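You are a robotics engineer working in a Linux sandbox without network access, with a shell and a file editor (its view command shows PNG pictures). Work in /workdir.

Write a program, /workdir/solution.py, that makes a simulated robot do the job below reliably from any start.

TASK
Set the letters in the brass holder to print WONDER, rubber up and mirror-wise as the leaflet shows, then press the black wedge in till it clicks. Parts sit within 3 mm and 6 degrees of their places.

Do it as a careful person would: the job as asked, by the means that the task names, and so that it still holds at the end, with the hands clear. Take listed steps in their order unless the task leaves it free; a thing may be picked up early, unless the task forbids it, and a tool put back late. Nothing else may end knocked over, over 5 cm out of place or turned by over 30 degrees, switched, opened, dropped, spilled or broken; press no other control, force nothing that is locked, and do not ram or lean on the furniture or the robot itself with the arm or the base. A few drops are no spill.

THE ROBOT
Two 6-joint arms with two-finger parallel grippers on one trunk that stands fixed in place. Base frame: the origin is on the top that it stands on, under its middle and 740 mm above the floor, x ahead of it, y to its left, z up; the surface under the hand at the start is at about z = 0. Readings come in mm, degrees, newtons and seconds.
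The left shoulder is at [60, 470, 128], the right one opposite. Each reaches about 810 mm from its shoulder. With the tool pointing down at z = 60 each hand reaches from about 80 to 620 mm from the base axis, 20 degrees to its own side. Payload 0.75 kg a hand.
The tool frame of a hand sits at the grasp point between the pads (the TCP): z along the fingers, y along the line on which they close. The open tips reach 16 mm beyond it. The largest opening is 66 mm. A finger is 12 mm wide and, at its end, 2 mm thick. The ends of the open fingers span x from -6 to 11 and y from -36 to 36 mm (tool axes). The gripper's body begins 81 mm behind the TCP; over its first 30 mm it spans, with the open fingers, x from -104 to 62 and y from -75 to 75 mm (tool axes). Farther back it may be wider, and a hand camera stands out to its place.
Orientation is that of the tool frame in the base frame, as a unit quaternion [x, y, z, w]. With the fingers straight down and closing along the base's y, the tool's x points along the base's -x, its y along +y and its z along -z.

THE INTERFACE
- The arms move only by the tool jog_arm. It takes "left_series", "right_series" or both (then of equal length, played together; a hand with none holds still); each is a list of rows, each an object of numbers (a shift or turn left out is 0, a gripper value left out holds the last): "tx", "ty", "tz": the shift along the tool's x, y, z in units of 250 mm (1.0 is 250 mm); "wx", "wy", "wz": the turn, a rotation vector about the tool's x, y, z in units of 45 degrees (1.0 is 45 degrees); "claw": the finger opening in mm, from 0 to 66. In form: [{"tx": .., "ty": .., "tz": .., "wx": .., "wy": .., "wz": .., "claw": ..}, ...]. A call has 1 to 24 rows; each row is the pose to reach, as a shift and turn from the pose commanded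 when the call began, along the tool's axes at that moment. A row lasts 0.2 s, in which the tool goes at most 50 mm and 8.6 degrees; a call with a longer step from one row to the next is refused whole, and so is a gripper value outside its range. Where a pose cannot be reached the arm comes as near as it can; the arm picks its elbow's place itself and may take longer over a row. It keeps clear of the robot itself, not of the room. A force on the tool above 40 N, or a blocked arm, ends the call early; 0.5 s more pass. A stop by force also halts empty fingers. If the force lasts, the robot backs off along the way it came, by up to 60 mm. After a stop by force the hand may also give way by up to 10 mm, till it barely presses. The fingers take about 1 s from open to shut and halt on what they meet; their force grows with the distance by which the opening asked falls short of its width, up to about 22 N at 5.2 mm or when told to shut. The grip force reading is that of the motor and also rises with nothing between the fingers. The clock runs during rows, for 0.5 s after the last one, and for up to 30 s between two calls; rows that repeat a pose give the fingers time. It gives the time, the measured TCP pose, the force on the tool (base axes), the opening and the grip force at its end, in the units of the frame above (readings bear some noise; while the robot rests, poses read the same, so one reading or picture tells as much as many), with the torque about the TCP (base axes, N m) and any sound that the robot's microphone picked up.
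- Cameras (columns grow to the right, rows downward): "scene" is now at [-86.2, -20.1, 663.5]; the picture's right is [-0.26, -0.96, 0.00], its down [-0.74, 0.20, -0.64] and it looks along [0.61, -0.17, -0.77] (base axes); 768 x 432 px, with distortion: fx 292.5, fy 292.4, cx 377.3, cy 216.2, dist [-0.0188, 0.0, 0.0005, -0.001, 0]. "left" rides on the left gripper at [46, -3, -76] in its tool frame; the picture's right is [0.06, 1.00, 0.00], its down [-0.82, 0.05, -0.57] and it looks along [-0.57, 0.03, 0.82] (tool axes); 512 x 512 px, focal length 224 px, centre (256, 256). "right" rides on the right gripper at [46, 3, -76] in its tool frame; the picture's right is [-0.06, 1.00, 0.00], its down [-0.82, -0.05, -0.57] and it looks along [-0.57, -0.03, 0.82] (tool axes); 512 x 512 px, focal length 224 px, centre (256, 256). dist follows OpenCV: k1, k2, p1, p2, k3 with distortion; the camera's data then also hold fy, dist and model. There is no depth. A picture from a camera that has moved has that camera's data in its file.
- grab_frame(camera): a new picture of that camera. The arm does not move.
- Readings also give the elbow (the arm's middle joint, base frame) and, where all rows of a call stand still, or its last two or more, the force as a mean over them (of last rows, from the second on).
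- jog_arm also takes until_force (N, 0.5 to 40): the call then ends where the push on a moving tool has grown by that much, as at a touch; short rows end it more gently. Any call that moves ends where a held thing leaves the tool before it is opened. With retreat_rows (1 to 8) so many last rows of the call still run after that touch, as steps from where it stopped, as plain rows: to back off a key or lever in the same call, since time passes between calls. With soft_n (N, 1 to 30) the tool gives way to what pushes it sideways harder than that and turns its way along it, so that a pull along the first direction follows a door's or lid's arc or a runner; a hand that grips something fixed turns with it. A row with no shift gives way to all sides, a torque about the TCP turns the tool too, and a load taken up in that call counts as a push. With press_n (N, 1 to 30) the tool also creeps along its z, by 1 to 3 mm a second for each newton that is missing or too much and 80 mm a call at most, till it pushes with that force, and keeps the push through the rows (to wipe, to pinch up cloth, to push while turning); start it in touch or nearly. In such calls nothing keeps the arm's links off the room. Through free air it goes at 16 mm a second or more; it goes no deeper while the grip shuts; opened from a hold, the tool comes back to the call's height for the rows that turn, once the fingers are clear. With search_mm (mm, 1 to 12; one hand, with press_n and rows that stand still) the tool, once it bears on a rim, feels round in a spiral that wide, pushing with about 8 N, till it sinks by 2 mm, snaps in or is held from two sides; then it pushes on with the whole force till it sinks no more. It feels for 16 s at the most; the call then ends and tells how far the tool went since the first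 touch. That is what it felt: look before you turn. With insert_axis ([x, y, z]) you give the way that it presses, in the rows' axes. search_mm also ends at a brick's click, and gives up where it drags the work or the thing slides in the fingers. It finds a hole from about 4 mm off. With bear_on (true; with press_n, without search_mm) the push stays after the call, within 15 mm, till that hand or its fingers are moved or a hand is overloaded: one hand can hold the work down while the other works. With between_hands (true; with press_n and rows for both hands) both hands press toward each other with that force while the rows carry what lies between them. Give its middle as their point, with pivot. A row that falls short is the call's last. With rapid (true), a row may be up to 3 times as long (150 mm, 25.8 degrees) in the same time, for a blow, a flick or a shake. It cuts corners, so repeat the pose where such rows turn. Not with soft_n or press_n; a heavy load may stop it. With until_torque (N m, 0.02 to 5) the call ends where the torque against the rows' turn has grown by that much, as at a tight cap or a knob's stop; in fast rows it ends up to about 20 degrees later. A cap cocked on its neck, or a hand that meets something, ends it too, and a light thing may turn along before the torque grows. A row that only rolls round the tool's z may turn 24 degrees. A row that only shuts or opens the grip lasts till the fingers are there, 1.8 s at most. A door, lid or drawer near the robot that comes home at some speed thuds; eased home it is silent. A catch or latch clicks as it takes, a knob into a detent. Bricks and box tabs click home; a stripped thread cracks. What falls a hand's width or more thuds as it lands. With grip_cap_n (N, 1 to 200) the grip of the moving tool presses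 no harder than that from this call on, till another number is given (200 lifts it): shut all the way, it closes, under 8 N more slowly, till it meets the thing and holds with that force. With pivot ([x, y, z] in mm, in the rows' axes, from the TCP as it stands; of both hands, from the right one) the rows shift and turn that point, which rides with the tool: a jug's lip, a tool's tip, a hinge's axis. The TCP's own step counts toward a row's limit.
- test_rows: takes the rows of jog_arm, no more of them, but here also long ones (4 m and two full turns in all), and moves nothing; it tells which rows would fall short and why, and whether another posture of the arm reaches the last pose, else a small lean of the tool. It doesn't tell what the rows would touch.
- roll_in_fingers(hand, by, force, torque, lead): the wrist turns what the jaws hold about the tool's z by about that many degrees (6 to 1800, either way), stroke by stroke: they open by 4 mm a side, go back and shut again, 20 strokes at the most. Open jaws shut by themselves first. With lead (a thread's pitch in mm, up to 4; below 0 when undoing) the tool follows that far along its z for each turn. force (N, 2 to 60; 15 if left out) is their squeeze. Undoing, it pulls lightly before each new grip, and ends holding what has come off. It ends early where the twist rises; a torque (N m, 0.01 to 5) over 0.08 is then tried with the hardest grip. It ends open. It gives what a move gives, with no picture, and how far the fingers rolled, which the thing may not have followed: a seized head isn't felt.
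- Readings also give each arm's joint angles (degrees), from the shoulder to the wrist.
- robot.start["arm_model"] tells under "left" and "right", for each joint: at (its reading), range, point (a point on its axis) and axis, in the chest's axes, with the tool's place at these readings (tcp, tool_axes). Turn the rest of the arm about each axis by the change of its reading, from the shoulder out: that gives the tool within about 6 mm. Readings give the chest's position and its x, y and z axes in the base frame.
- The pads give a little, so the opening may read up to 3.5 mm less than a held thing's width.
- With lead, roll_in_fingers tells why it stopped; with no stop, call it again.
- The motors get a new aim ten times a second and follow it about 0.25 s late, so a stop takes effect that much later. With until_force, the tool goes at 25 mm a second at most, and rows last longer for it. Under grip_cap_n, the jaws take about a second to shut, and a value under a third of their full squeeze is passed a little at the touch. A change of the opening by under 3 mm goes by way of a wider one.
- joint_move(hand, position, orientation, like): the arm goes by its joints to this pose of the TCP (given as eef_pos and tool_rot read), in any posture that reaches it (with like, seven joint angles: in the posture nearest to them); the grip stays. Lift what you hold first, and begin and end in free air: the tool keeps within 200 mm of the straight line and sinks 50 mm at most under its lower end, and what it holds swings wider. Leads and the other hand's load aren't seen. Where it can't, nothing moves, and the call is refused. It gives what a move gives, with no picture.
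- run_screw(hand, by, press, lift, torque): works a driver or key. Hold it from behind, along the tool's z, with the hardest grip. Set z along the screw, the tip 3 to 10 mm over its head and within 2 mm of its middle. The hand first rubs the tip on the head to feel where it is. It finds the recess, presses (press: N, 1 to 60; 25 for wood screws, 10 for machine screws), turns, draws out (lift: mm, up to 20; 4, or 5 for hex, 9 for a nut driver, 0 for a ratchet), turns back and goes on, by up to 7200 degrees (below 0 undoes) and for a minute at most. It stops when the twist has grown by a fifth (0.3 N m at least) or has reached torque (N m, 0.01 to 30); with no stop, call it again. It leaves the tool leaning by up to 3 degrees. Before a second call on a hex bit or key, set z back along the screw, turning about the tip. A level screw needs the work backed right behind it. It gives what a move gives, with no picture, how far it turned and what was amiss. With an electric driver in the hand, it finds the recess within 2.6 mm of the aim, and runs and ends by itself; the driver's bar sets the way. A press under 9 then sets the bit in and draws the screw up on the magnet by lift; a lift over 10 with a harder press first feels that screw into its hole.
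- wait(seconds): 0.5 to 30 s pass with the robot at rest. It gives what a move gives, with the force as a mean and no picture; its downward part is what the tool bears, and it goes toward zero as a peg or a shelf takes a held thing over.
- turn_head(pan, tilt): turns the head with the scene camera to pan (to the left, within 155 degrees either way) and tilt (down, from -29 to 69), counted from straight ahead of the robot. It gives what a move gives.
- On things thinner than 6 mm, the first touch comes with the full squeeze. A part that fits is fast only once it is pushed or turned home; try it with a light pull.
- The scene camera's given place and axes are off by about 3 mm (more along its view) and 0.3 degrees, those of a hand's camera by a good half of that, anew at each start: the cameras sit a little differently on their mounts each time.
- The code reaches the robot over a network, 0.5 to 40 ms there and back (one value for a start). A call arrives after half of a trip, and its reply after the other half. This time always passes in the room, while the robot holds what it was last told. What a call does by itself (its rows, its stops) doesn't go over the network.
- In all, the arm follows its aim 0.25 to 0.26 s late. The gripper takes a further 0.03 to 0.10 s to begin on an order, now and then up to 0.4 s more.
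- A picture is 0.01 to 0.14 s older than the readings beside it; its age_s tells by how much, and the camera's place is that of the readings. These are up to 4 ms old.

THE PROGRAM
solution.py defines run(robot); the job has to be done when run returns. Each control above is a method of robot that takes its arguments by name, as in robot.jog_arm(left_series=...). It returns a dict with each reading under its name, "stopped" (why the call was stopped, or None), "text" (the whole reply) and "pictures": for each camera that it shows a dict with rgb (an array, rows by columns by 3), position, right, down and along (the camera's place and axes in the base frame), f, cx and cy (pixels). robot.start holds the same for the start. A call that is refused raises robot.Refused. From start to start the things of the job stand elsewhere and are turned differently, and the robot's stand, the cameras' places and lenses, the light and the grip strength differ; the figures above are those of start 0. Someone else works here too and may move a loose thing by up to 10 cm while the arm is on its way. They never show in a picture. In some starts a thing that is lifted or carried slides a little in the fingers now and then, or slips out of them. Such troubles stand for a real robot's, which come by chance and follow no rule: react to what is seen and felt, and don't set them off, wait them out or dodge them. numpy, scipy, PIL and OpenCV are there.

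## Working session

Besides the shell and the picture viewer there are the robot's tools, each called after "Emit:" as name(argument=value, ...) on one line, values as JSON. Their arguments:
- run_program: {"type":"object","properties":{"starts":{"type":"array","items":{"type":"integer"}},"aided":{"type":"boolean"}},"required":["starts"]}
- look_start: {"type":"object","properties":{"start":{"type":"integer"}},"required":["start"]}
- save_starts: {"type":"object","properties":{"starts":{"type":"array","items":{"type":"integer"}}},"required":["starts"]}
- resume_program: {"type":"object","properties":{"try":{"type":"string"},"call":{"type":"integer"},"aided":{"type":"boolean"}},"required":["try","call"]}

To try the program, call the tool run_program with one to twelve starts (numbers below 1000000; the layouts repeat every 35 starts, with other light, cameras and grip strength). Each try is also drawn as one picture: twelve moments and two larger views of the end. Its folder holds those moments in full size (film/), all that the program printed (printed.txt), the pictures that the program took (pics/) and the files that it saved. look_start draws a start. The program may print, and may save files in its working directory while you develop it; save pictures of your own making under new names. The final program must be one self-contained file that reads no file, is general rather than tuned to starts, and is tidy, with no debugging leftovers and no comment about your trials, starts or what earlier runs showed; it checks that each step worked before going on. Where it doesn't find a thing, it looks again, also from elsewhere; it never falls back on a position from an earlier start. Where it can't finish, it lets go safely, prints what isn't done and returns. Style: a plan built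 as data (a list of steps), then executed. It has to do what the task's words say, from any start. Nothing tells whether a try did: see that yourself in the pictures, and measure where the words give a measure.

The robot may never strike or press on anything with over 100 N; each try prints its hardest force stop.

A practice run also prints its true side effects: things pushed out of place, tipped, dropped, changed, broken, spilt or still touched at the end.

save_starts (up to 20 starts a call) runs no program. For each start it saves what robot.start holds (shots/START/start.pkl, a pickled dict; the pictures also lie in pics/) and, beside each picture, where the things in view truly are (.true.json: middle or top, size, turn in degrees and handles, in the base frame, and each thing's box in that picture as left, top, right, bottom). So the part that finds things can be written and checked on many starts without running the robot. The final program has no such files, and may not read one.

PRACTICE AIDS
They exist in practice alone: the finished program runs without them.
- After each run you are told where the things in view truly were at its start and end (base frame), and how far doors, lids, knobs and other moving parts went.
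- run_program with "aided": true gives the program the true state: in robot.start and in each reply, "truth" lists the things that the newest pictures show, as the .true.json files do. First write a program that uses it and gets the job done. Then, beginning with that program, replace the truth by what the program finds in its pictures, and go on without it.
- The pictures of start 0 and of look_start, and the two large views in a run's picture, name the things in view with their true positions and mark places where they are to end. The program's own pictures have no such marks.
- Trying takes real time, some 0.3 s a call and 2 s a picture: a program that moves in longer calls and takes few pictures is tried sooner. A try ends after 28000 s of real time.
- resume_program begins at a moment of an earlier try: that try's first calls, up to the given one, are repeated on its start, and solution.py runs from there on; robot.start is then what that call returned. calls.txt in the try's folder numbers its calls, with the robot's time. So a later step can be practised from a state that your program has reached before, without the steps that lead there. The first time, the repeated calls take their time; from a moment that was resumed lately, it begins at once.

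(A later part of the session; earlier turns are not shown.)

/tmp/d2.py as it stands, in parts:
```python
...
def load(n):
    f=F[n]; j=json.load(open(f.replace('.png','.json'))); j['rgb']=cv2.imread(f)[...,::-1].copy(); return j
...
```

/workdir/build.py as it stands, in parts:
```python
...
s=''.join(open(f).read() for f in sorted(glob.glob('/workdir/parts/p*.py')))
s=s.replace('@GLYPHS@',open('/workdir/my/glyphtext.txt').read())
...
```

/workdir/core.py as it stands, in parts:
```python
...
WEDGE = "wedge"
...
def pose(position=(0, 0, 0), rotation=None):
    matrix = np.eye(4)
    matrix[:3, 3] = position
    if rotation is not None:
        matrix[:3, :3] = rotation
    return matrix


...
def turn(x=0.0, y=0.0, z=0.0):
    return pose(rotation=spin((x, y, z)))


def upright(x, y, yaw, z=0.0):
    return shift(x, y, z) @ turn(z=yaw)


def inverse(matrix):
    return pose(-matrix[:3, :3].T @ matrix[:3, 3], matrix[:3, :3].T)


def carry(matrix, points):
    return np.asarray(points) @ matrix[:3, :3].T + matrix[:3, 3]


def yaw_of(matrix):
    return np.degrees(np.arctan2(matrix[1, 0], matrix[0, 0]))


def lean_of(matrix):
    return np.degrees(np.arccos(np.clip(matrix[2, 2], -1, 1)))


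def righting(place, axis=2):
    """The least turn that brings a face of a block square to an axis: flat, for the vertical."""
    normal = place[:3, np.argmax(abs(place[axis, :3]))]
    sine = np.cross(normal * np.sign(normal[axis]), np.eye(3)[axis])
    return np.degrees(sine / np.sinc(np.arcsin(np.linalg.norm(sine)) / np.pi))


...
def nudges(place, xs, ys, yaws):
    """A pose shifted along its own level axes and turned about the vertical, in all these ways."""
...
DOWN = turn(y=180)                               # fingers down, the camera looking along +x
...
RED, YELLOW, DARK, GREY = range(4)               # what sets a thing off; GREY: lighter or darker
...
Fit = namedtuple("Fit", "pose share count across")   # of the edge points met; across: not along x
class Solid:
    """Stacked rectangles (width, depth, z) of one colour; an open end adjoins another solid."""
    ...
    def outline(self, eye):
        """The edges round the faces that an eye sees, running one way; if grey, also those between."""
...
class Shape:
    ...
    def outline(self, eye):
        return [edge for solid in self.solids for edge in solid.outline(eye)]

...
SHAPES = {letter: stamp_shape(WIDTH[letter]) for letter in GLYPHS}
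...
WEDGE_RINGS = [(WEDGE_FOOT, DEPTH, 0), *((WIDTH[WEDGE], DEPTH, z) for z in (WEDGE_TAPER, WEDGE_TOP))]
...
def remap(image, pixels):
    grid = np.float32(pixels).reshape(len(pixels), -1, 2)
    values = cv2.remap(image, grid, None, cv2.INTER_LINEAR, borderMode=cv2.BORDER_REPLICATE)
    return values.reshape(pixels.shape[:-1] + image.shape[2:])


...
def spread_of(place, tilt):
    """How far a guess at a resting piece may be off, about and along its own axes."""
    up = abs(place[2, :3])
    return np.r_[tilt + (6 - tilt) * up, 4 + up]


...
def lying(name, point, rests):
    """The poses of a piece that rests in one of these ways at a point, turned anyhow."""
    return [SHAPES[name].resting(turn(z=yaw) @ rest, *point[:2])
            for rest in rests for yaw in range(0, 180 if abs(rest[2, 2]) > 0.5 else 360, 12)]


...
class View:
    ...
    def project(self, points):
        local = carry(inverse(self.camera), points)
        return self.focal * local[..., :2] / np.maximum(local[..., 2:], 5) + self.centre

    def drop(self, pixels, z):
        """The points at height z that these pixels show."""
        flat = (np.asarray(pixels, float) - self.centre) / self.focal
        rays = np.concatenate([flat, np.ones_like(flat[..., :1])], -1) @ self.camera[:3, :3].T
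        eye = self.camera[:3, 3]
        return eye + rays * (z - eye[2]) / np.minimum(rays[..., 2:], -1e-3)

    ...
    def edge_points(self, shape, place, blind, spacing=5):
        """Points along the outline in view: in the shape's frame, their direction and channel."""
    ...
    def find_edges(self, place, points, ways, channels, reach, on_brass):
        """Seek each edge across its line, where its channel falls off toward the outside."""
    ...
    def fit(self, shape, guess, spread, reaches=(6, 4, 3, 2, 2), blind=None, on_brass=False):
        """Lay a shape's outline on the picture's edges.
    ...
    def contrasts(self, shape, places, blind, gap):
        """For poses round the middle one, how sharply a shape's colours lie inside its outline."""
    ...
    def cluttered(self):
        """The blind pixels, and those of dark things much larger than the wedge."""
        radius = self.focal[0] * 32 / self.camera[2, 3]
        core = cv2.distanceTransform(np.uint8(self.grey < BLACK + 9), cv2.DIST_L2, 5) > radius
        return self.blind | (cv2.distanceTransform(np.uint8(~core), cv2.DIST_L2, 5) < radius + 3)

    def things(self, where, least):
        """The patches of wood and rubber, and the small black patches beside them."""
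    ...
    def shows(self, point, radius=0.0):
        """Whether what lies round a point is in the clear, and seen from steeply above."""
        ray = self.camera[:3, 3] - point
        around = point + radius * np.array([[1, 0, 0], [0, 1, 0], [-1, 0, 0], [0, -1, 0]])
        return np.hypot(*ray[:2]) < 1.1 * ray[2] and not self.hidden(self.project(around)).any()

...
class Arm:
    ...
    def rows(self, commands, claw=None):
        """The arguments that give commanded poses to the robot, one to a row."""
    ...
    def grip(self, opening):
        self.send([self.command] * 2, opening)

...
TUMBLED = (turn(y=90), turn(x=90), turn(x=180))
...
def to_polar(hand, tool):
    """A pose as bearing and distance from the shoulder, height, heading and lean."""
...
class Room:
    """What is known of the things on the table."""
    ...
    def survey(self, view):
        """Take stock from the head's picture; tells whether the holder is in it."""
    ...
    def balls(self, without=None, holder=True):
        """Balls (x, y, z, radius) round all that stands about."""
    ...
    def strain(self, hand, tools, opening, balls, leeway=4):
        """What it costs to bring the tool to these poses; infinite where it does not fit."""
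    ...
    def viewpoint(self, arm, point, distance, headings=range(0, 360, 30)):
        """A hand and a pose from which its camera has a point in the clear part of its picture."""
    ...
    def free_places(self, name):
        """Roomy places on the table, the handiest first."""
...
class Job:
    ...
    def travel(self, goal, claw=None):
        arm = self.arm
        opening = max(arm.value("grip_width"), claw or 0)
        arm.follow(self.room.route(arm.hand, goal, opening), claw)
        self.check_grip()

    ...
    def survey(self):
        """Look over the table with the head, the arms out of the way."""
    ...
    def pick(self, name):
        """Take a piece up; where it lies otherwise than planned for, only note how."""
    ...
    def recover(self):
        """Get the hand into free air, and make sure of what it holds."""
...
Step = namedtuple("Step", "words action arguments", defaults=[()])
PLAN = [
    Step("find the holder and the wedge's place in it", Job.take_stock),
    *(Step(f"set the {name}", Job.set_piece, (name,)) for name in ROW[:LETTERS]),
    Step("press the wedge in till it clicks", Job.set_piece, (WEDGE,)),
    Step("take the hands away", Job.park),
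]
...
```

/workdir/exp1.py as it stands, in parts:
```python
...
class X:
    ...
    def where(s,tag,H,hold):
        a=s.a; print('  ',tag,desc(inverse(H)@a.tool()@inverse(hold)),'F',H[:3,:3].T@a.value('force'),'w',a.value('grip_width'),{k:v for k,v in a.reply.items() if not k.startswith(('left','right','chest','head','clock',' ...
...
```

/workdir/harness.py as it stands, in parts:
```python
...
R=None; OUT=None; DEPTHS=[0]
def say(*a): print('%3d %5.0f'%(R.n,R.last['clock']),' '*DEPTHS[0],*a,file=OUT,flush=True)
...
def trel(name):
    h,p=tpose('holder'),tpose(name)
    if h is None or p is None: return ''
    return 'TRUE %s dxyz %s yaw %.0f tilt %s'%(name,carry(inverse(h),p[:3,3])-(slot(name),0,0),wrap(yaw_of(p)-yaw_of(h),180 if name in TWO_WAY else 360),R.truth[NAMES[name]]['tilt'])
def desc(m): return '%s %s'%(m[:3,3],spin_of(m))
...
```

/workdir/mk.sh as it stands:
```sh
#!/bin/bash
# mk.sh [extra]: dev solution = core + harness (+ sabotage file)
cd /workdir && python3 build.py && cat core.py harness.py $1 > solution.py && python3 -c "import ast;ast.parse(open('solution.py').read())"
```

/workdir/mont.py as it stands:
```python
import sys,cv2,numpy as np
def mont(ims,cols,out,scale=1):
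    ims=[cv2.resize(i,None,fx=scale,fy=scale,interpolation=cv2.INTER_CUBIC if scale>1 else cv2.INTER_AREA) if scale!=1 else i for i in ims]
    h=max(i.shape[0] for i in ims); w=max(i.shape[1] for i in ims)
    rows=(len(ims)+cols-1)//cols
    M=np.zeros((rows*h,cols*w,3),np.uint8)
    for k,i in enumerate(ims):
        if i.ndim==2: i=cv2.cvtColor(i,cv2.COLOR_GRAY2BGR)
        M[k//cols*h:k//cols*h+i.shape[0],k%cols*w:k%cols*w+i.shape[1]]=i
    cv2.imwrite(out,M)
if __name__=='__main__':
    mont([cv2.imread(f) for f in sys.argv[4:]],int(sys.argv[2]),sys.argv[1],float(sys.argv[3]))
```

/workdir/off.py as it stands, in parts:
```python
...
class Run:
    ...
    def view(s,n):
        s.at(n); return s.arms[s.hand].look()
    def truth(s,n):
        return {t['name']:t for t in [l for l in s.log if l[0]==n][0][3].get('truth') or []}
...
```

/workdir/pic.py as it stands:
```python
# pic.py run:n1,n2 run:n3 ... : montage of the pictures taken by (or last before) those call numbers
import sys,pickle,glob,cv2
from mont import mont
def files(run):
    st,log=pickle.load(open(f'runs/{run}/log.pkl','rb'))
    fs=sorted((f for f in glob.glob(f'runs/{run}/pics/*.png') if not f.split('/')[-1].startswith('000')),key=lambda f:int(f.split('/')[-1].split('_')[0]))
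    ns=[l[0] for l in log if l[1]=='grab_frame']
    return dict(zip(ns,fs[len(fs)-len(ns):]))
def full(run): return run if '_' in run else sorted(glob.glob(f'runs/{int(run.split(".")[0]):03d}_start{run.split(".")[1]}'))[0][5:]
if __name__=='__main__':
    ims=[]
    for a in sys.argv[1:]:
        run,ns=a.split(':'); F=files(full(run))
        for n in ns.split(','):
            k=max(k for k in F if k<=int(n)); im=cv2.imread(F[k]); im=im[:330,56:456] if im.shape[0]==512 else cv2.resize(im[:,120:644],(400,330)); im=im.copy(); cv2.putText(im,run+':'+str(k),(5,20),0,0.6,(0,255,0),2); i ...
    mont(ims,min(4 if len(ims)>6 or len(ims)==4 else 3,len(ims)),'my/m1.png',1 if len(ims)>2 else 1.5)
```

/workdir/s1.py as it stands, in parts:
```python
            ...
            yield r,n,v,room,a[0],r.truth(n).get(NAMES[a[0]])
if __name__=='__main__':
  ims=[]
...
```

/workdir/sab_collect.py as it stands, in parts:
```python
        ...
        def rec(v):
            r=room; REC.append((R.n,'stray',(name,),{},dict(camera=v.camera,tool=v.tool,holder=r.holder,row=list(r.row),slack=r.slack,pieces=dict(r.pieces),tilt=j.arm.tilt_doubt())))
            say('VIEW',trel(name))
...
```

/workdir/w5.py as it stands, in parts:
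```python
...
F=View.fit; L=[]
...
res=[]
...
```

View /workdir/my/m1.png

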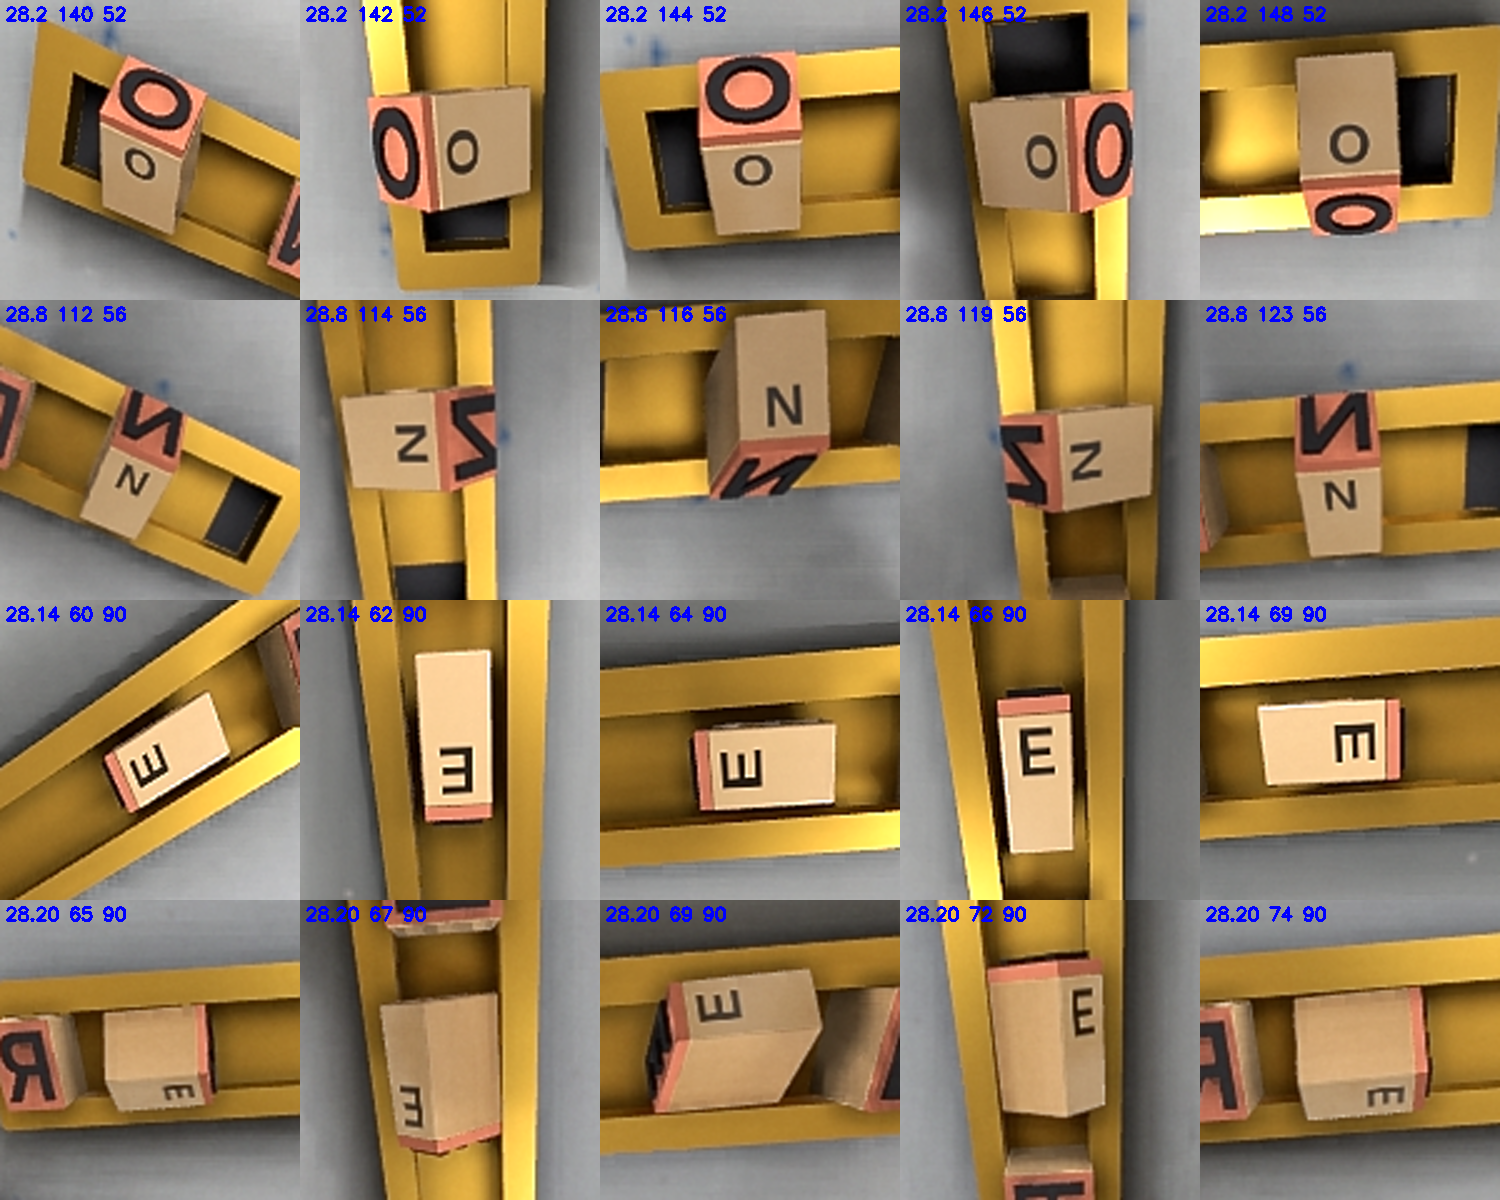

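```bash
cd /workdir; python3 - <<'E'
from off import *
r=Run('27.48'); print(r.truth(245)['locking wedge']); print(r.truth(276)['locking wedge']); print(r.truth(297)['locking wedge'])
E
cat > sab_wedge.py <<'E'

def sabotage(R):
    import random
    rnd=random.Random(int(R.start['left_eef_pos'][0]*10+R.start['right_eef_pos'][1]*100))
    sp=Job.set_piece
    def set_piece(j,name):
        room=j.room; drops=0
        for k in range(14):
            try:
                if j.stale: j.survey()
                j.recover()
                if not j.held: j.pick(WEDGE)
                if j.held:
                    say('GOT',desc(j.arm.tool()@inverse(j.hold)),'lean %.0f'%lean_of(j.arm.tool()@inverse(j.hold)),trel(WEDGE))
                    if drops>=4: break
                    x,y,_=room.free_places(WEDGE)[0]
                    g=room.viewpoint(j.arm,np.array([x,y,0.]),170)
                    tool=upright(x,y,to_polar(j.arm.hand,j.arm.tool())[3],rnd.uniform(62,80))@turn(y=rnd.choice([-25,25]))@turn(x=rnd.choice([0,0,-22,22]))@DOWN
                    if room.strain(j.arm.hand,[tool],40,room.balls())==np.inf: tool=upright(x,y,0,80)@turn(y=-25)@DOWN
                    j.travel(tool); j.arm.grip(40); j.arm.grip(0); drops+=1; say('DROP')
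            except Trouble as t: say('!!!',t)
        raise SystemExit
    PLAN[1]=Step('x',set_piece,('R',))
    no=Room.notice
    def notice(s,v,tilt):
        REC.append((R.n,'notice',(),{},dict(camera=v.camera,tool=v.tool,holder=s.holder,row=list(s.row),slack=s.slack,pieces=dict(s.pieces),tilt=tilt,dropped=set(s.dropped))))
        return no(s,v,tilt)
    Room.notice=notice
_run2=run
def run(robot):
    try: _run2(robot)
    except SystemExit: pass
E
./mk.sh sab_wedge.py
```

```text
{'name': 'locking wedge', 'centre': [281.0, 57.0, 7.0], 'size': [14.0, 22.0, 28.0], 'yaw': -93.0, 'tilt': 90, 'foot_top_z': [0.0, 14.0]}
{'name': 'locking wedge', 'centre': [255.0, -110.0, 7.0], 'size': [14.0, 22.0, 28.0], 'yaw': -119.0, 'tilt': 90, 'foot_top_z': [0.0, 14.0]}Traceback (most recent call last):
  File "<stdin>", line 2, in <module>
KeyError: 'locking wedge'
```

Emit:
run_program(starts=[1,2,3,11,17,19], aided=true)

```text
start 1: the program ran to its end; ended at 427 s after 241 calls; force stops 0; side effects: none; picture: runs/029_start1/film.png
truly, at the start (base frame, mm): brass letter holder middle [299.0, -206.0, 12.0], turned -153.0 degrees; letter r stamp middle [399.0, -77.0, 16.0], turned -17.0 degrees; letter e stamp middle [356.0, 132.0, 16.0], turned 19.0 degrees; letter d stamp middle [165.0, -225.0, 16.0], turned -144.0 degrees; letter n stamp middle [244.0, -400.0, 16.0], turned -80.0 degrees; letter o stamp middle [291.0, -360.0, 16.0], turned -122.0 degrees; letter w stamp middle [242.0, -121.0, 16.0], turned 170.0 degrees; locking wedge middle [319.0, 14.0, 14.0], turned 15.0 degrees; shrine column middle [423.0, 395.0, 69.0], turned -90.0 degrees; shrine column middle [423.0, 335.0, 69.0], turned -90.0 degrees; letter s stamp middle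 [338.0, -410.0, 16.0], turned -90.0 degrees; shrine plinth middle [318.0, 545.0, 10.0], turned -90.0 degrees; column stand middle [423.0, 365.0, 10.0], turned -90.0 degrees; leaflet middle [626.0, 545.0, 133.0], turned -90.0 degrees; shrine roof middle [298.0, 320.0, 22.0], turned -90.0 degrees; brass finial middle [413.0, 270.0, 15.0], turned -90.0 degrees
truly, at the end (base frame, mm): brass letter holder middle [299.0, -206.0, 12.0], turned -153.0 degrees; letter r stamp middle [399.0, -77.0, 16.0], turned -17.0 degrees; letter e stamp middle [356.0, 132.0, 16.0], turned 19.0 degrees; letter d stamp middle [165.0, -225.0, 16.0], turned -144.0 degrees; letter n stamp middle [244.0, -400.0, 16.0], turned -80.0 degrees; letter o stamp middle [291.0, -360.0, 16.0], turned -122.0 degrees; letter w stamp middle [242.0, -121.0, 16.0], turned 170.0 degrees; locking wedge middle [301.0, -59.0, 7.0], turned -137.0 degrees; letter a stamp middle [268.0, -20.0, 16.0], turned -90.0 degrees; shrine column middle [423.0, 395.0, 69.0], turned -90.0 degrees; shrine column middle [423.0, 335.0, 69.0], turned -90.0 degrees; column stand middle [423.0, 365.0, 10.0], turned -90.0 degrees; shrine plinth middle [318.0, 545.0, 10.0], turned -90.0 degrees; leaflet middle [626.0, 545.0, 133.0], turned -90.0 degrees; shrine roof middle [298.0, 320.0, 22.0], turned -90.0 degrees; brass finial middle [413.0, 270.0, 15.0], turned -90.0 degrees
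calls 241 clock 427.1 cpu 32

start 2: the program ran to its end; ended at 171 s after 107 calls; force stops 0; side effects: type wedge is still touched; picture: runs/029_start2/film.png
truly, at the start (base frame, mm): brass letter holder middle [298.0, -189.0, 12.0], turned -82.0 degrees; letter r stamp middle [424.0, -357.0, 16.0], turned 88.0 degrees; letter e stamp middle [448.0, -74.0, 16.0], turned -31.0 degrees; letter d stamp middle [396.0, -93.0, 16.0], turned -177.0 degrees; letter n stamp middle [265.0, -359.0, 16.0], turned -176.0 degrees; letter o stamp middle [345.0, -60.0, 16.0], turned -23.0 degrees; letter w stamp middle [93.0, -111.0, 16.0], turned 70.0 degrees; locking wedge middle [181.0, -51.0, 14.0], turned -1.0 degrees; shrine column middle [423.0, 395.0, 69.0], turned -90.0 degrees; shrine column middle [423.0, 335.0, 69.0], turned -90.0 degrees; letter s stamp middle [338.0, -410.0, 16.0], turned -90.0 degrees; shrine plinth middle [318.0, 545.0, 10.0], turned -90.0 degrees; column stand middle [423.0, 365.0, 10.0], turned -90.0 degrees; leaflet middle [627.0, 545.0, 133.0], turned -90.0 degrees; shrine roof middle [298.0, 320.0, 22.0], turned -90.0 degrees; brass finial middle [413.0, 270.0, 15.0], turned -90.0 degrees
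truly, at the end (base frame, mm): brass letter holder middle [298.0, -189.0, 12.0], turned -82.0 degrees; letter e stamp middle [448.0, -74.0, 16.0], turned -31.0 degrees; letter d stamp middle [396.0, -93.0, 16.0], turned -177.0 degrees; letter n stamp middle [265.0, -359.0, 16.0], turned -176.0 degrees; letter o stamp middle [345.0, -60.0, 16.0], turned -23.0 degrees; letter w stamp middle [93.0, -111.0, 16.0], turned 70.0 degrees; locking wedge middle [229.0, -15.0, 66.0], turned 135.0 degrees; letter a stamp middle [268.0, -20.0, 16.0], turned -90.0 degrees; shrine column middle [423.0, 395.0, 69.0], turned -90.0 degrees; shrine column middle [423.0, 335.0, 69.0], turned -90.0 degrees; shrine plinth middle [318.0, 545.0, 10.0], turned -90.0 degrees; column stand middle [423.0, 365.0, 10.0], turned -90.0 degrees; leaflet middle [627.0, 545.0, 133.0], turned -90.0 degrees; brass finial middle [413.0, 220.0, 15.0], turned -90.0 degrees; shrine roof middle [298.0, 320.0, 22.0], turned -90.0 degrees; brass finial middle [413.0, 270.0, 15.0], turned -90.0 degrees
calls 107 clock 170.5 cpu 15

start 3: the program ran to its end; ended at 187 s after 146 calls; force stops 0; side effects: type wedge is still touched; picture: runs/029_start3/film.png
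truly, at the start (base frame, mm): brass letter holder middle [265.0, -253.0, 12.0], turned -111.0 degrees; letter r stamp middle [373.0, -453.0, 16.0], turned 107.0 degrees; letter e stamp middle [408.0, -151.0, 16.0], turned -3.0 degrees; letter d stamp middle [385.0, -69.0, 16.0], turned 125.0 degrees; letter n stamp middle [463.0, -214.0, 16.0], turned -39.0 degrees; letter o stamp middle [301.0, -129.0, 16.0], turned -125.0 degrees; letter w stamp middle [431.0, -65.0, 16.0], turned 173.0 degrees; locking wedge middle [363.0, -238.0, 14.0], turned 48.0 degrees; shrine column middle [423.0, 395.0, 69.0], turned -90.0 degrees; shrine column middle [423.0, 335.0, 69.0], turned -90.0 degrees; shrine plinth middle [318.0, 545.0, 10.0], turned -90.0 degrees; column stand middle [423.0, 365.0, 10.0], turned -90.0 degrees; leaflet middle [626.0, 545.0, 133.0], turned -90.0 degrees; shrine roof middle [298.0, 320.0, 22.0], turned -90.0 degrees; brass finial middle [413.0, 270.0, 15.0], turned -90.0 degrees; letter s stamp middle [338.0, -410.0, 16.0], turned -90.0 degrees
truly, at the end (base frame, mm): brass letter holder middle [265.0, -253.0, 12.0], turned -111.0 degrees; letter r stamp middle [373.0, -453.0, 16.0], turned 107.0 degrees; letter e stamp middle [408.0, -151.0, 16.0], turned -3.0 degrees; letter o stamp middle [301.0, -129.0, 16.0], turned -125.0 degrees; locking wedge middle [231.0, -60.0, 67.0], turned -148.0 degrees; letter a stamp middle [268.0, -20.0, 16.0], turned -90.0 degrees; shrine column middle [423.0, 395.0, 69.0], turned -90.0 degrees; shrine column middle [423.0, 335.0, 69.0], turned -90.0 degrees; shrine plinth middle [318.0, 545.0, 10.0], turned -90.0 degrees; column stand middle [423.0, 365.0, 10.0], turned -90.0 degrees; leaflet middle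 [626.0, 545.0, 133.0], turned -90.0 degrees; shrine roof middle [298.0, 320.0, 22.0], turned -90.0 degrees; brass finial middle [413.0, 270.0, 15.0], turned -90.0 degrees; brass finial middle [413.0, 220.0, 15.0], turned -90.0 degrees; letter s stamp middle [338.0, -410.0, 16.0], turned -90.0 degrees; slotted panel stand middle [333.0, 770.0, 10.0], turned -90.0 degrees
calls 146 clock 187.4 cpu 14

start 11: the program ran to its end; ended at 290 s after 155 calls; force stops 0; side effects: type wedge is still touched; picture: runs/029_start11/film.png
truly, at the start (base frame, mm): brass letter holder middle [294.0, -161.0, 12.0], turned 76.0 degrees; letter r stamp middle [431.0, -183.0, 16.0], turned -101.0 degrees; letter e stamp middle [307.0, -276.0, 16.0], turned 33.0 degrees; letter d stamp middle [158.0, -191.0, 16.0], turned -91.0 degrees; letter n stamp middle [402.0, -326.0, 16.0], turned -77.0 degrees; letter o stamp middle [387.0, -109.0, 16.0], turned 36.0 degrees; letter w stamp middle [461.0, 56.0, 16.0], turned 167.0 degrees; locking wedge middle [384.0, 73.0, 14.0], turned 36.0 degrees; letter a stamp middle [268.0, -20.0, 16.0], turned -90.0 degrees; letter s stamp middle [338.0, -410.0, 16.0], turned -90.0 degrees; brass finial middle [413.0, 220.0, 15.0], turned -90.0 degrees; brass finial middle [413.0, 270.0, 15.0], turned -90.0 degrees; leaflet middle [605.0, -177.0, 133.0], turned -90.0 degrees; shrine roof middle [298.0, 320.0, 22.0], turned -90.0 degrees; plum paint tub middle [678.0, -495.0, 23.0], turned -105.0 degrees; shrine column middle [423.0, 335.0, 69.0], turned -90.0 degrees
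truly, at the end (base frame, mm): brass letter holder middle [294.0, -161.0, 12.0], turned 76.0 degrees; letter r stamp middle [431.0, -183.0, 16.0], turned -101.0 degrees; letter e stamp middle [307.0, -276.0, 16.0], turned 33.0 degrees; letter d stamp middle [158.0, -191.0, 16.0], turned -91.0 degrees; letter n stamp middle [402.0, -326.0, 16.0], turned -77.0 degrees; letter o stamp middle [387.0, -109.0, 16.0], turned 36.0 degrees; letter w stamp middle [461.0, 56.0, 16.0], turned 167.0 degrees; locking wedge middle [270.0, -58.0, 67.0], turned -123.0 degrees; letter a stamp middle [268.0, -20.0, 16.0], turned -90.0 degrees; shrine column middle [423.0, 395.0, 69.0], turned -90.0 degrees; shrine column middle [423.0, 335.0, 69.0], turned -90.0 degrees; shrine plinth middle [318.0, 545.0, 10.0], turned -90.0 degrees; column stand middle [423.0, 365.0, 10.0], turned -90.0 degrees; leaflet middle [627.0, 545.0, 133.0], turned -90.0 degrees; shrine roof middle [298.0, 320.0, 22.0], turned -90.0 degrees; brass finial middle [413.0, 270.0, 15.0], turned -90.0 degrees
calls 155 clock 290.0 cpu 20

start 17: the program ran to its end; ended at 227 s after 129 calls; force stops 0; side effects: type wedge is still touched; picture: runs/029_start17/film.png
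truly, at the start (base frame, mm): brass letter holder middle [281.0, -120.0, 12.0], turned 1.0 degrees; letter r stamp middle [169.0, -328.0, 16.0], turned 180.0 degrees; letter e stamp middle [473.0, -170.0, 16.0], turned 161.0 degrees; letter d stamp middle [395.0, -153.0, 16.0], turned -70.0 degrees; letter n stamp middle [416.0, -304.0, 16.0], turned -128.0 degrees; letter o stamp middle [203.0, -178.0, 16.0], turned -167.0 degrees; letter w stamp middle [221.0, -47.0, 16.0], turned 13.0 degrees; locking wedge middle [378.0, 23.0, 14.0], turned 143.0 degrees; letter a stamp middle [268.0, -20.0, 16.0], turned -90.0 degrees; letter s stamp middle [338.0, -410.0, 16.0], turned -90.0 degrees; brass finial middle [413.0, 220.0, 15.0], turned -90.0 degrees; brass finial middle [413.0, 270.0, 15.0], turned -90.0 degrees; shrine roof middle [298.0, 320.0, 22.0], turned -90.0 degrees; shrine column middle [423.0, 335.0, 69.0], turned -90.0 degrees; leaflet middle [629.0, -165.0, 133.0], turned -89.0 degrees; column stand middle [423.0, 365.0, 10.0], turned -90.0 degrees
truly, at the end (base frame, mm): brass letter holder middle [281.0, -120.0, 12.0], turned 1.0 degrees; letter r stamp middle [169.0, -328.0, 16.0], turned 180.0 degrees; letter e stamp middle [473.0, -170.0, 16.0], turned 161.0 degrees; letter d stamp middle [395.0, -153.0, 16.0], turned -70.0 degrees; letter n stamp middle [416.0, -304.0, 16.0], turned -128.0 degrees; letter o stamp middle [203.0, -178.0, 16.0], turned -167.0 degrees; letter w stamp middle [221.0, -47.0, 16.0], turned 13.0 degrees; locking wedge middle [412.0, -101.0, 71.0], turned -62.0 degrees; letter a stamp middle [268.0, -20.0, 16.0], turned -90.0 degrees; shrine column middle [423.0, 395.0, 69.0], turned -90.0 degrees; shrine column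 middle [423.0, 335.0, 69.0], turned -90.0 degrees; leaflet middle [629.0, -165.0, 133.0], turned -89.0 degrees; shrine plinth middle [318.0, 545.0, 10.0], turned -90.0 degrees; column stand middle [423.0, 365.0, 10.0], turned -90.0 degrees; leaflet middle [626.0, 545.0, 133.0], turned -90.0 degrees; shrine roof middle [298.0, 320.0, 22.0], turned -90.0 degrees
calls 129 clock 226.9 cpu 17

start 19: the program ran to its end; ended at 386 s after 207 calls; force stops 0; side effects: type wedge is still touched; picture: runs/029_start19/film.png
truly, at the start (base frame, mm): brass letter holder middle [401.0, -328.0, 12.0], turned 80.0 degrees; letter r stamp middle [207.0, -259.0, 16.0], turned 3.0 degrees; letter e stamp middle [435.0, -61.0, 16.0], turned 31.0 degrees; letter d stamp middle [234.0, -107.0, 16.0], turned 15.0 degrees; letter n stamp middle [426.0, -121.0, 16.0], turned -52.0 degrees; letter o stamp middle [296.0, -125.0, 16.0], turned 111.0 degrees; letter w stamp middle [387.0, 20.0, 16.0], turned -164.0 degrees; locking wedge middle [395.0, -479.0, 14.0], turned -34.0 degrees; letter a stamp middle [268.0, -20.0, 16.0], turned -90.0 degrees; letter s stamp middle [338.0, -410.0, 16.0], turned -90.0 degrees; brass finial middle [413.0, 220.0, 15.0], turned -90.0 degrees; brass finial middle [413.0, 270.0, 15.0], turned -90.0 degrees; shrine roof middle [298.0, 320.0, 22.0], turned -90.0 degrees; shrine column middle [423.0, 335.0, 69.0], turned -90.0 degrees; leaflet middle [619.0, -212.0, 133.0], turned -90.0 degrees; column stand middle [423.0, 365.0, 10.0], turned -90.0 degrees
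truly, at the end (base frame, mm): brass letter holder middle [401.0, -328.0, 12.0], turned 80.0 degrees; letter r stamp middle [207.0, -259.0, 16.0], turned 3.0 degrees; letter e stamp middle [435.0, -61.0, 16.0], turned 31.0 degrees; letter d stamp middle [234.0, -107.0, 16.0], turned 15.0 degrees; letter n stamp middle [431.0, -121.0, 16.0], turned -55.0 degrees; letter o stamp middle [272.0, -134.0, 11.0], turned 112.0 degrees; letter w stamp middle [387.0, 20.0, 16.0], turned -164.0 degrees; locking wedge middle [350.0, -76.0, 67.0], turned 46.0 degrees; letter a stamp middle [268.0, -20.0, 16.0], turned -90.0 degrees; letter s stamp middle [338.0, -410.0, 16.0], turned -90.0 degrees; leaflet middle [619.0, -212.0, 133.0], turned -90.0 degrees; brass finial middle [413.0, 220.0, 15.0], turned -90.0 degrees; plum paint tub middle [678.0, -495.0, 23.0], turned -105.0 degrees; brass finial middle [413.0, 270.0, 15.0], turned -90.0 degrees; moss paint tub middle [678.0, 105.0, 23.0], turned -90.0 degrees; shrine roof middle [298.0, 320.0, 22.0], turned -90.0 degrees
calls 207 clock 386.0 cpu 31
```

```bash
cd /workdir; for s in 1 2 3 11 17 19; do echo == $s; grep "GOT\|DROP\|!!!\|pick ->" runs/029_start$s/res.txt | cut -c1-150; done
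```

```text
== 1
 23    28  pick -> wedge right w 21.0 direct 1 hold [-3.5  0.1 34.2] pitch 12
 23    28  GOT [309.   14.4  60.2] [ 0.2  0.3 12.3] lean 0 TRUE wedge dxyz [-168.4 -193.3   59. ] yaw -12 tilt 0
 26    33  DROP
117   164  !!! the wedge is no longer there
125   181  !!! the wedge is no longer there
135   202  !!! the wedge is no longer there
154   236  pick -> wedge right w 12.9 direct 0 hold [-0.  15.1 14. ] pitch 56
154   236  GOT [ 330.2 -152.1   70.8] [84.4 39.7 39.2] lean 91 TRUE wedge dxyz [-117.   -19.7   58. ] yaw 25 tilt 89
157   241  DROP
171   263  pick -> wedge right w 12.9 direct 0 hold [-0.2 15.3 19.6] pitch 54
171   263  GOT [ 408.1 -148.9   71.5] [ 50.1 -93.9 -94.5] lean 90 TRUE wedge dxyz [-175.6  -17.9   62. ] yaw 30 tilt 90
174   268  DROP
185   292  pick -> None left w 34.9 direct 0 hold None
190   305  pick -> None right w 34.6 direct 0 hold None
201   327  pick -> wedge left w 20.8 direct 0 hold [-12.8  -0.1  19.9] pitch 54
201   327  GOT [359.9 -32.2  67. ] [-51.9  78.4  52. ] lean 90 TRUE wedge dxyz [-206.  -139.3   59. ] yaw -69 tilt 90
204   334  DROP
215   363  pick -> None left w 35.4 direct 0 hold None
221   378  pick -> None right w 34.6 direct 0 hold None
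230   400  !!! the wedge is not where it was
239   424  pick -> None right w 40.6 direct 0 hold None
241   427  pick -> None right w 34.6 direct 0 hold None
== 2
 28    34  pick -> wedge right w 20.8 direct 1 hold [ 5.8 -0.  31.2] pitch 12
 28    34  GOT [187.2 -52.   61.7] [-0.1 -0.1 -0.1] lean 0 TRUE wedge dxyz [-210.5  -88.7   59. ] yaw 81 tilt 0
 31    38  DROP
 46    64  pick -> wedge right w 20.8 direct 0 hold [-15.1  -0.2  12.4] pitch 89
 46    64  GOT [244.8  20.7  68.1] [ 26.5  86.  -27.1] lean 89 TRUE wedge dxyz [-266.4  -12.2   61. ] yaw -33 tilt 90
 49    69  DROP
 58    87  pick -> None right w 40.4 direct 0 hold None
 69   107  pick -> wedge right w 20.8 direct 0 hold [-12.7   0.1  22.6] pitch -57
 69   107  GOT [ 243.6 -122.1   61.8] [ 107.7   34.3 -106.5] lean 91 TRUE wedge dxyz [-131.4  -57.4   58. ] yaw 2 tilt 90
 72   112  DROP
 80   128  pick -> None right w 35.0 direct 0 hold None
 88   139  pick -> wedge right w 20.8 direct 0 hold [-14.7  -0.4  11.6] pitch 89
 88   139  GOT [236.4 -81.6  68.6] [ 84.6  56.6 -86.4] lean 89 TRUE wedge dxyz [-163.  -52.   59.] yaw 52 tilt 90
 91   144  DROP
107   170  pick -> wedge right w 26.8 direct 0 hold [-15.6   2.7  13.9] pitch -50
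107   170  GOT [232.4  -4.2  66.5] [ 84.4  57.7 -85.4] lean 90 TRUE wedge dxyz [-240.6  -44.1   59. ] yaw 37 tilt 90
== 3
 29    19  pick -> wedge right w 21.0 direct 1 hold [ 5.1  0.  31.5] pitch 12
 29    19  GOT [ 367.7 -232.4   57.6] [ 0.1 -0.3 51.2] lean 0 TRUE wedge dxyz [-114.3   89.    60. ] yaw -20 tilt 0
 32    24  DROP
 65    64  pick -> wedge right w 26.7 direct 0 hold [ 3.3 17.3 13.7] pitch 102
 65    64  GOT [ 172.  -168.4   67.2] [ 89.5 -14.  -13.9] lean 90 TRUE wedge dxyz [ -91.2 -116.4   58. ] yaw -90 tilt 90
 68    68  DROP
 84    82  pick -> None right w 35.1 direct 0 hold None
 88    90  pick -> None right w 35.1 direct 0 hold None
 93   102  pick -> None left w 35.1 direct 0 hold None
107   125  pick -> wedge right w 21.0 direct 0 hold [-14.    0.2  21.5] pitch 43
107   125  GOT [168.  -76.6  66.1] [ 86.4  56.3 -83.8] lean 91 TRUE wedge dxyz [-171.  -156.7   59. ] yaw -32 tilt 90
110   130  DROP
118   145  pick -> None right w 35.1 direct 0 hold None
128   159  pick -> wedge right w 20.7 direct 0 hold [-10.6   0.1  23.8] pitch -56
128   159  GOT [ 178.5 -129.4   65.3] [-79.4  61.5  80.8] lean 89 TRUE wedge dxyz [-155.6 -132.5   61. ] yaw -67 tilt 90
131   163  DROP
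146   187  pick -> wedge right w 20.7 direct 0 hold [-15.5   0.2  16.4] pitch 53
146   187  GOT [227.2 -44.1  67.3] [ 58.1  74.8 -56.8] lean 90 TRUE wedge dxyz [-226.7 -100.9   60. ] yaw -37 tilt 90
== 11
 29    42  pick -> wedge right w 20.8 direct 1 hold [-8.3  0.  31.4] pitch 24
 29    42  GOT [372.4  63.5  61.3] [ 0.1  0.5 38.6] lean 0 TRUE wedge dxyz [179.  -23.2  61. ] yaw -40 tilt 0
 32    47  DROP
 52    81  pick -> wedge right w 13.0 direct 0 hold [ 0.3 15.6 25. ] pitch -52
 52    81  GOT [ 242.5 -129.7   63.4] [ 71.8 -56.4 -60.3] lean 86 TRUE wedge dxyz [-41.2  66.2  60. ] yaw 27 tilt 90
 55    87  DROP
 67   111  pick -> None right w 35.2 direct 0 hold None
 75   123  pick -> wedge right w 21.0 direct 0 hold [-13.1   0.1  23.9] pitch -54
 75   123  GOT [169.8 -93.4  60.3] [ 109.8   26.7 -112.5] lean 88 TRUE wedge dxyz [-26.8 145.   59. ] yaw 63 tilt 90
 78   127  DROP
 90   153  !!! the wedge is not where it was
102   175  pick -> None right w 35.5 direct 0 hold None
104   178  pick -> None right w 35.5 direct 0 hold None
107   189  pick -> None right w 35.5 direct 0 hold None
111   203  pick -> None right w 41.5 direct 0 hold None
117   216  !!! the wedge is no longer there
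136   256  pick -> wedge right w 20.8 direct 0 hold [-12.3   0.1  17.1] pitch -99
136   256  GOT [125.4 -22.6  69.7] [ 120.3   32.2 -102.1] lean 99 TRUE wedge dxyz [ 25.1 201.3  60. ] yaw -25 tilt 90
139   261  DROP
155   290  pick -> wedge right w 26.8 direct 0 hold [-15.6   0.7  14. ] pitch -54
155   290  GOT [275.7 -46.7  67.3] [  98.9   46.3 -102.7] lean 89 TRUE wedge dxyz [35.4 48.2 59. ] yaw -19 tilt 89
== 17
 21    29  pick -> wedge right w 20.8 direct 1 hold [-6.4  0.  32.7] pitch 12
 21    29  GOT [373.1   7.8  54.2] [  0.1  -0.5 143.1] lean 0 TRUE wedge dxyz [ 35.5 123.4  60. ] yaw -39 tilt 0
 24    34  DROP
 50    78  pick -> wedge right w 20.8 direct 0 hold [-12.    0.1  22.9] pitch -57
 50    78  GOT [380.4  24.9  67. ] [-117.4   20.4  116.1] lean 91 TRUE wedge dxyz [ 30.8 142.5  58. ] yaw 65 tilt 90
 53    82  DROP
 64   100  pick -> None right w 35.1 direct 1 hold None
 66   105  pick -> None right w 27.1 direct 0 hold None
 75   119  pick -> wedge right w 20.8 direct 1 hold [-7.8  0.  34.3] pitch -31
 75   119  GOT [292.  -69.7  56.8] [-3.1  6.2 57.2] lean 7 TRUE wedge dxyz [-44.9  46.8  60. ] yaw 55 tilt 180
 78   124  DROP
 86   141  pick -> None right w 35.4 direct 0 hold None
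 91   155  pick -> None left w 35.0 direct 0 hold None
 96   168  pick -> None right w 35.4 direct 0 hold None
102   184  pick -> None left w 35.0 direct 0 hold None
111   196  pick -> wedge left w 20.8 direct 0 hold [-11.3   0.   25.6] pitch -56
111   196  GOT [287.7  62.1  61.8] [ 103.7   36.6 -104.6] lean 89 TRUE wedge dxyz [-60.8 165.1  61. ] yaw -84 tilt 90
114   202  DROP
129   227  pick -> wedge right w 26.8 direct 0 hold [ 2.7 15.5 13.7] pitch -6
129   227  GOT [ 401.  -105.4   69.6] [53.4 89.9 90.4] lean 90 TRUE wedge dxyz [72.6 16.7 60. ] yaw -63 tilt 90
== 19
 23    29  pick -> wedge right w 20.8 direct 1 hold [ 5.9  0.  32.4] pitch 12
 23    29  GOT [ 392.1 -473.6   58.4] [ -0.4  -0.8 144.3] lean 1 TRUE wedge dxyz [-205.2  -15.7   60. ] yaw 65 tilt 0
 26    36  DROP
 33    51  !!! the wedge is not where it was
 40    66  !!! the wedge is no longer there
 47    78  pick -> None right w 35.4 direct 0 hold None
 49    83  pick -> None right w 41.4 direct 0 hold None
 51    88  !!! the wedge is no longer there
 65   112  pick -> wedge right w 26.8 direct 0 hold [-16.1   1.1  14.1] pitch -103
 65   112  GOT [ 314.  -143.8   62.2] [ 74.6  65.8 -74.1] lean 90 TRUE wedge dxyz [ 91.6 114.9  60. ] yaw -74 tilt 90
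 68   117  DROP
 99   185  !!! the wedge is not where it was
145   265  pick -> wedge right w 26.8 direct 0 hold [-14.1  -9.5  14. ] pitch 123
145   265  GOT [ 408.5 -109.5   62.7] [-32.8  85.7  33.6] lean 90 TRUE wedge dxyz [166.   21.3  59. ] yaw 39 tilt 90
148   270  DROP
176   322  pick -> wedge right w 26.8 direct 0 hold [ 3.8 15.5 13.8] pitch 86
176   322  GOT [ 375.5 -142.7   69. ] [ 28.4 110.9 111.5] lean 90 TRUE wedge dxyz [129.2  51.4  61. ] yaw 72 tilt 90
179   326  DROP
190   349  pick -> None left w 34.9 direct 0 hold None
195   362  pick -> None right w 35.2 direct 0 hold None
207   386  pick -> wedge left w 20.8 direct 0 hold [-13.2   0.1  20. ] pitch 53
207   386  GOT [340.3 -90.1  61.1] [-45.8  80.   47.2] lean 89 TRUE wedge dxyz [180.6  94.   60. ] yaw -34 tilt 90
```

```bash
cd /workdir; cat > w11.py <<'E'
# dataset of pictures of the loose, tumbled wedge
from off import *
D=[]
for run in '29.1 29.2 29.3 29.11 29.17 29.19 27.48 26.79'.split():
    r=Run(run); rec=pickle.load(open(f'runs/{r.run}/rec.pkl','rb')); done=set(); cams={}
    for n,name,a,k,st in rec:
        if name in('notice','sight_piece'): cams[max(m for m in r.F if m<=n)]=st
    for n,st in cams.items():
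        T=r.truth(n).get('locking wedge')
        if not T or T['foot_top_z'][0]>1 or 'scene' in r.F[n]: continue
        v=r.view(n); v.camera=st['camera']; v.tool=st['tool']; c=np.array(T['centre'])
        if not v.shows(c,16): continue
        d=np.linalg.norm(v.camera[:3,3]-c)
        if d>215: continue
        D.append((run,n,st['camera'],st['tool'],st['tilt'],T,d))
pickle.dump(D,open('my/wedgeset.pkl','wb')); print(len(D))
import collections; print(collections.Counter((t[5]['centre'][2],t[5]['tilt']) for t in D), np.histogram([t[6] for t in D],[0,120,150,180,220])[0])
E
python3 w11.py
```

```text
196
Counter({(7.0, 90): 90, (14.0, 0): 74, (11.0, 90): 27, (14.0, 180): 5}) [  8  45 104  39]
```

```bash
cd /workdir; cat > w12.py <<'E'
from off import *
from multiprocessing import Pool
D=pickle.load(open('my/wedgeset.pkl','rb')); RUNS={}
S=SHAPES[WEDGE]
def getview(d):
    run,n,cam,tool,tilt,T,dist=d
    if run not in RUNS: RUNS[run]=Run(run)
    v=RUNS[run].view(n); v.camera=cam; v.tool=tool; return v
def cands(d):
    run,n,cam,tool,tilt,T,dist=d; v=getview(d); c=np.array(T['centre'])
    warm,dark=v.things(v.blind==0,90); spots=[v.drop(p,16).mean(0) for p in dark]
    if not spots: return None
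    spot=min(spots,key=lambda s:np.linalg.norm(s-c))
    if np.linalg.norm((spot-c)[:2])>30: return None
    out=[]; blind=v.cluttered(); ticks=np.arange(-9,10,1.5)
    for k,rest in enumerate([np.eye(4),*TUMBLED]):
        peaks=[]
        for g in lying(WEDGE,spot,[rest]):
            pl=nudges(g,ticks,ticks,[0]); sc=v.contrasts(S,pl,blind,2); peaks.append((sc.max(),pl[sc.argmax()]))
        for sc,p in sorted(peaks,key=lambda p:-p[0])[:8]:
            f=v.fit(S,p,spread_of(p,tilt),(4,3,2,2),blind); out.append((k,sc,p,tuple(f)))
    return out
if __name__=='__main__':
    with Pool(2) as P: C=P.map(cands,D,chunksize=10)
    pickle.dump(C,open('my/wedgecands.pkl','wb')); print(sum(c is None for c in C))
E
time python3 w12.py
cat > w13.py <<'E'
from w12 import *
C=pickle.load(open('my/wedgecands.pkl','rb'))
def cls(T): return {(14,0):0,(7,90):1,(11,90):2,(14,180):3}[(int(T['centre'][2]),T['tilt'])]
def uneven(v,place):
    sol=S.solids[0]; eye=carry(inverse(place),v.camera[:3,3]); tot=0; A=0
    for face,vis in zip(sol.faces,sol.normals@eye>sol.offsets):
        if not vis: continue
        q=v.project(carry(place,sol.corners[list(face)])); m=np.zeros(v.grey.shape,np.uint8)
        cv2.fillConvexPoly(m,np.int32(q*8+.5),1,shift=3); m=cv2.erode(m,np.ones((3,3)))
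        g=v.channels[...,GREY][m>0]
        if len(g): tot+=np.abs(g-np.median(g)).sum(); A+=len(g)
    return tot/max(A,1)
FAC=Shape(Solid(GREY,WEDGE_RINGS))
def inner(v,place):
    eye=carry(inverse(place),v.camera[:3,3]); out={(tuple(a),tuple(b)) for a,b,_ in S.outline(eye)}; res=[]
    for a,b,_ in FAC.outline(eye):
        if (tuple(a),tuple(b)) in out: continue
        p=v.project(carry(place,a+np.outer(np.linspace(.15,.85,12),b-a))); t=p[-1]-p[0]; L=np.linalg.norm(t); n=t[::-1]*(-1,1)/(L+1e-9)
        res.append((L/.7,(remap(v.channels[...,GREY],p+1.3*n)-remap(v.channels[...,GREY],p-1.3*n)).mean()))
    return res
if __name__=='__main__':
  F=[]
  for d,c in zip(D,C):
    if c is None: continue
    v=getview(d); rows=[]
    for k,sc,p,f in c:
        f=Fit(*f); pts,ways,ch=v.edge_points(S,f.pose,v.blind,3); e,o,cl=v.find_edges(f.pose,pts,ways,ch,2,False); miss=np.where(cl,np.minimum(abs(((v.project(carry(f.pose,pts))-e)*o).sum(1)),1.5),1.5)
        rows.append((k,sc,f.share,f.count,miss.mean(),carry(f.pose,S.corners)[:,2].min(),np.linalg.norm(righting(f.pose)),uneven(v,f.pose),yaw_of(f.pose),np.degrees(np.arctan2(f.pose[1,2],f.pose[0,2]))))
    F.append((d[0],d[1],d[6],cls(d[5]),d[5]['yaw'],np.array(rows)))
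  pickle.dump(F,open('my/wedgefeat.pkl','wb'))
E
time python3 w13.py
cat > w14.py <<'E'
import pickle,numpy as np
np.set_printoptions(suppress=True,precision=2,linewidth=200)
F=pickle.load(open('my/wedgefeat.pkl','rb'))
def test(name,f,show=False):
    bad=[]
    for run,n,dist,k,yaw,R in F:
        i=np.argmax(f(R))
        if R[i,0]!=k: bad.append((run,n,int(dist),k,int(R[i,0])))
    print(name,len(bad),'of',len(F),bad if show else '')
test('weight',lambda R:R[:,2]*np.sqrt(R[:,3]))
test('miss',lambda R:-R[:,4])
test('uneven',lambda R:-R[:,7])
for a in (0.05,0.1,0.2,0.4,0.8):
  for b in (0,0.0005,0.002): test(f'mix {a} {b}',lambda R:-R[:,4]-a*R[:,7]-b*R[:,5]**2,a==0.2 and b==0.0005)
E
python3 w14.py
```

```text
1
weight 9 of 195 
miss 5 of 195 
uneven 58 of 195 
mix 0.05 0 6 of 195 
mix 0.05 0.0005 6 of 195 
mix 0.05 0.002 4 of 195 
mix 0.1 0 5 of 195 
mix 0.1 0.0005 5 of 195 
mix 0.1 0.002 5 of 195 
mix 0.2 0 5 of 195 
mix 0.2 0.0005 5 of 195 [('29.1', 98, 211, 2, 0), ('29.1', 145, 169, 2, 0), ('29.19', 76, 180, 1, 3), ('29.19', 116, 158, 1, 2), ('27.48', 223, 121, 0, 3)]
mix 0.2 0.002 6 of 195 
mix 0.4 0 7 of 195 
mix 0.4 0.0005 7 of 195 
mix 0.4 0.002 8 of 195 
mix 0.8 0 24 of 195 
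mix 0.8 0.0005 24 of 195 
mix 0.8 0.002 24 of 195 
real	0m54.991s
user	1m22.980s
sys	0m1.494s

real	0m20.280s
user	0m18.727s
sys	0m0.297s
```

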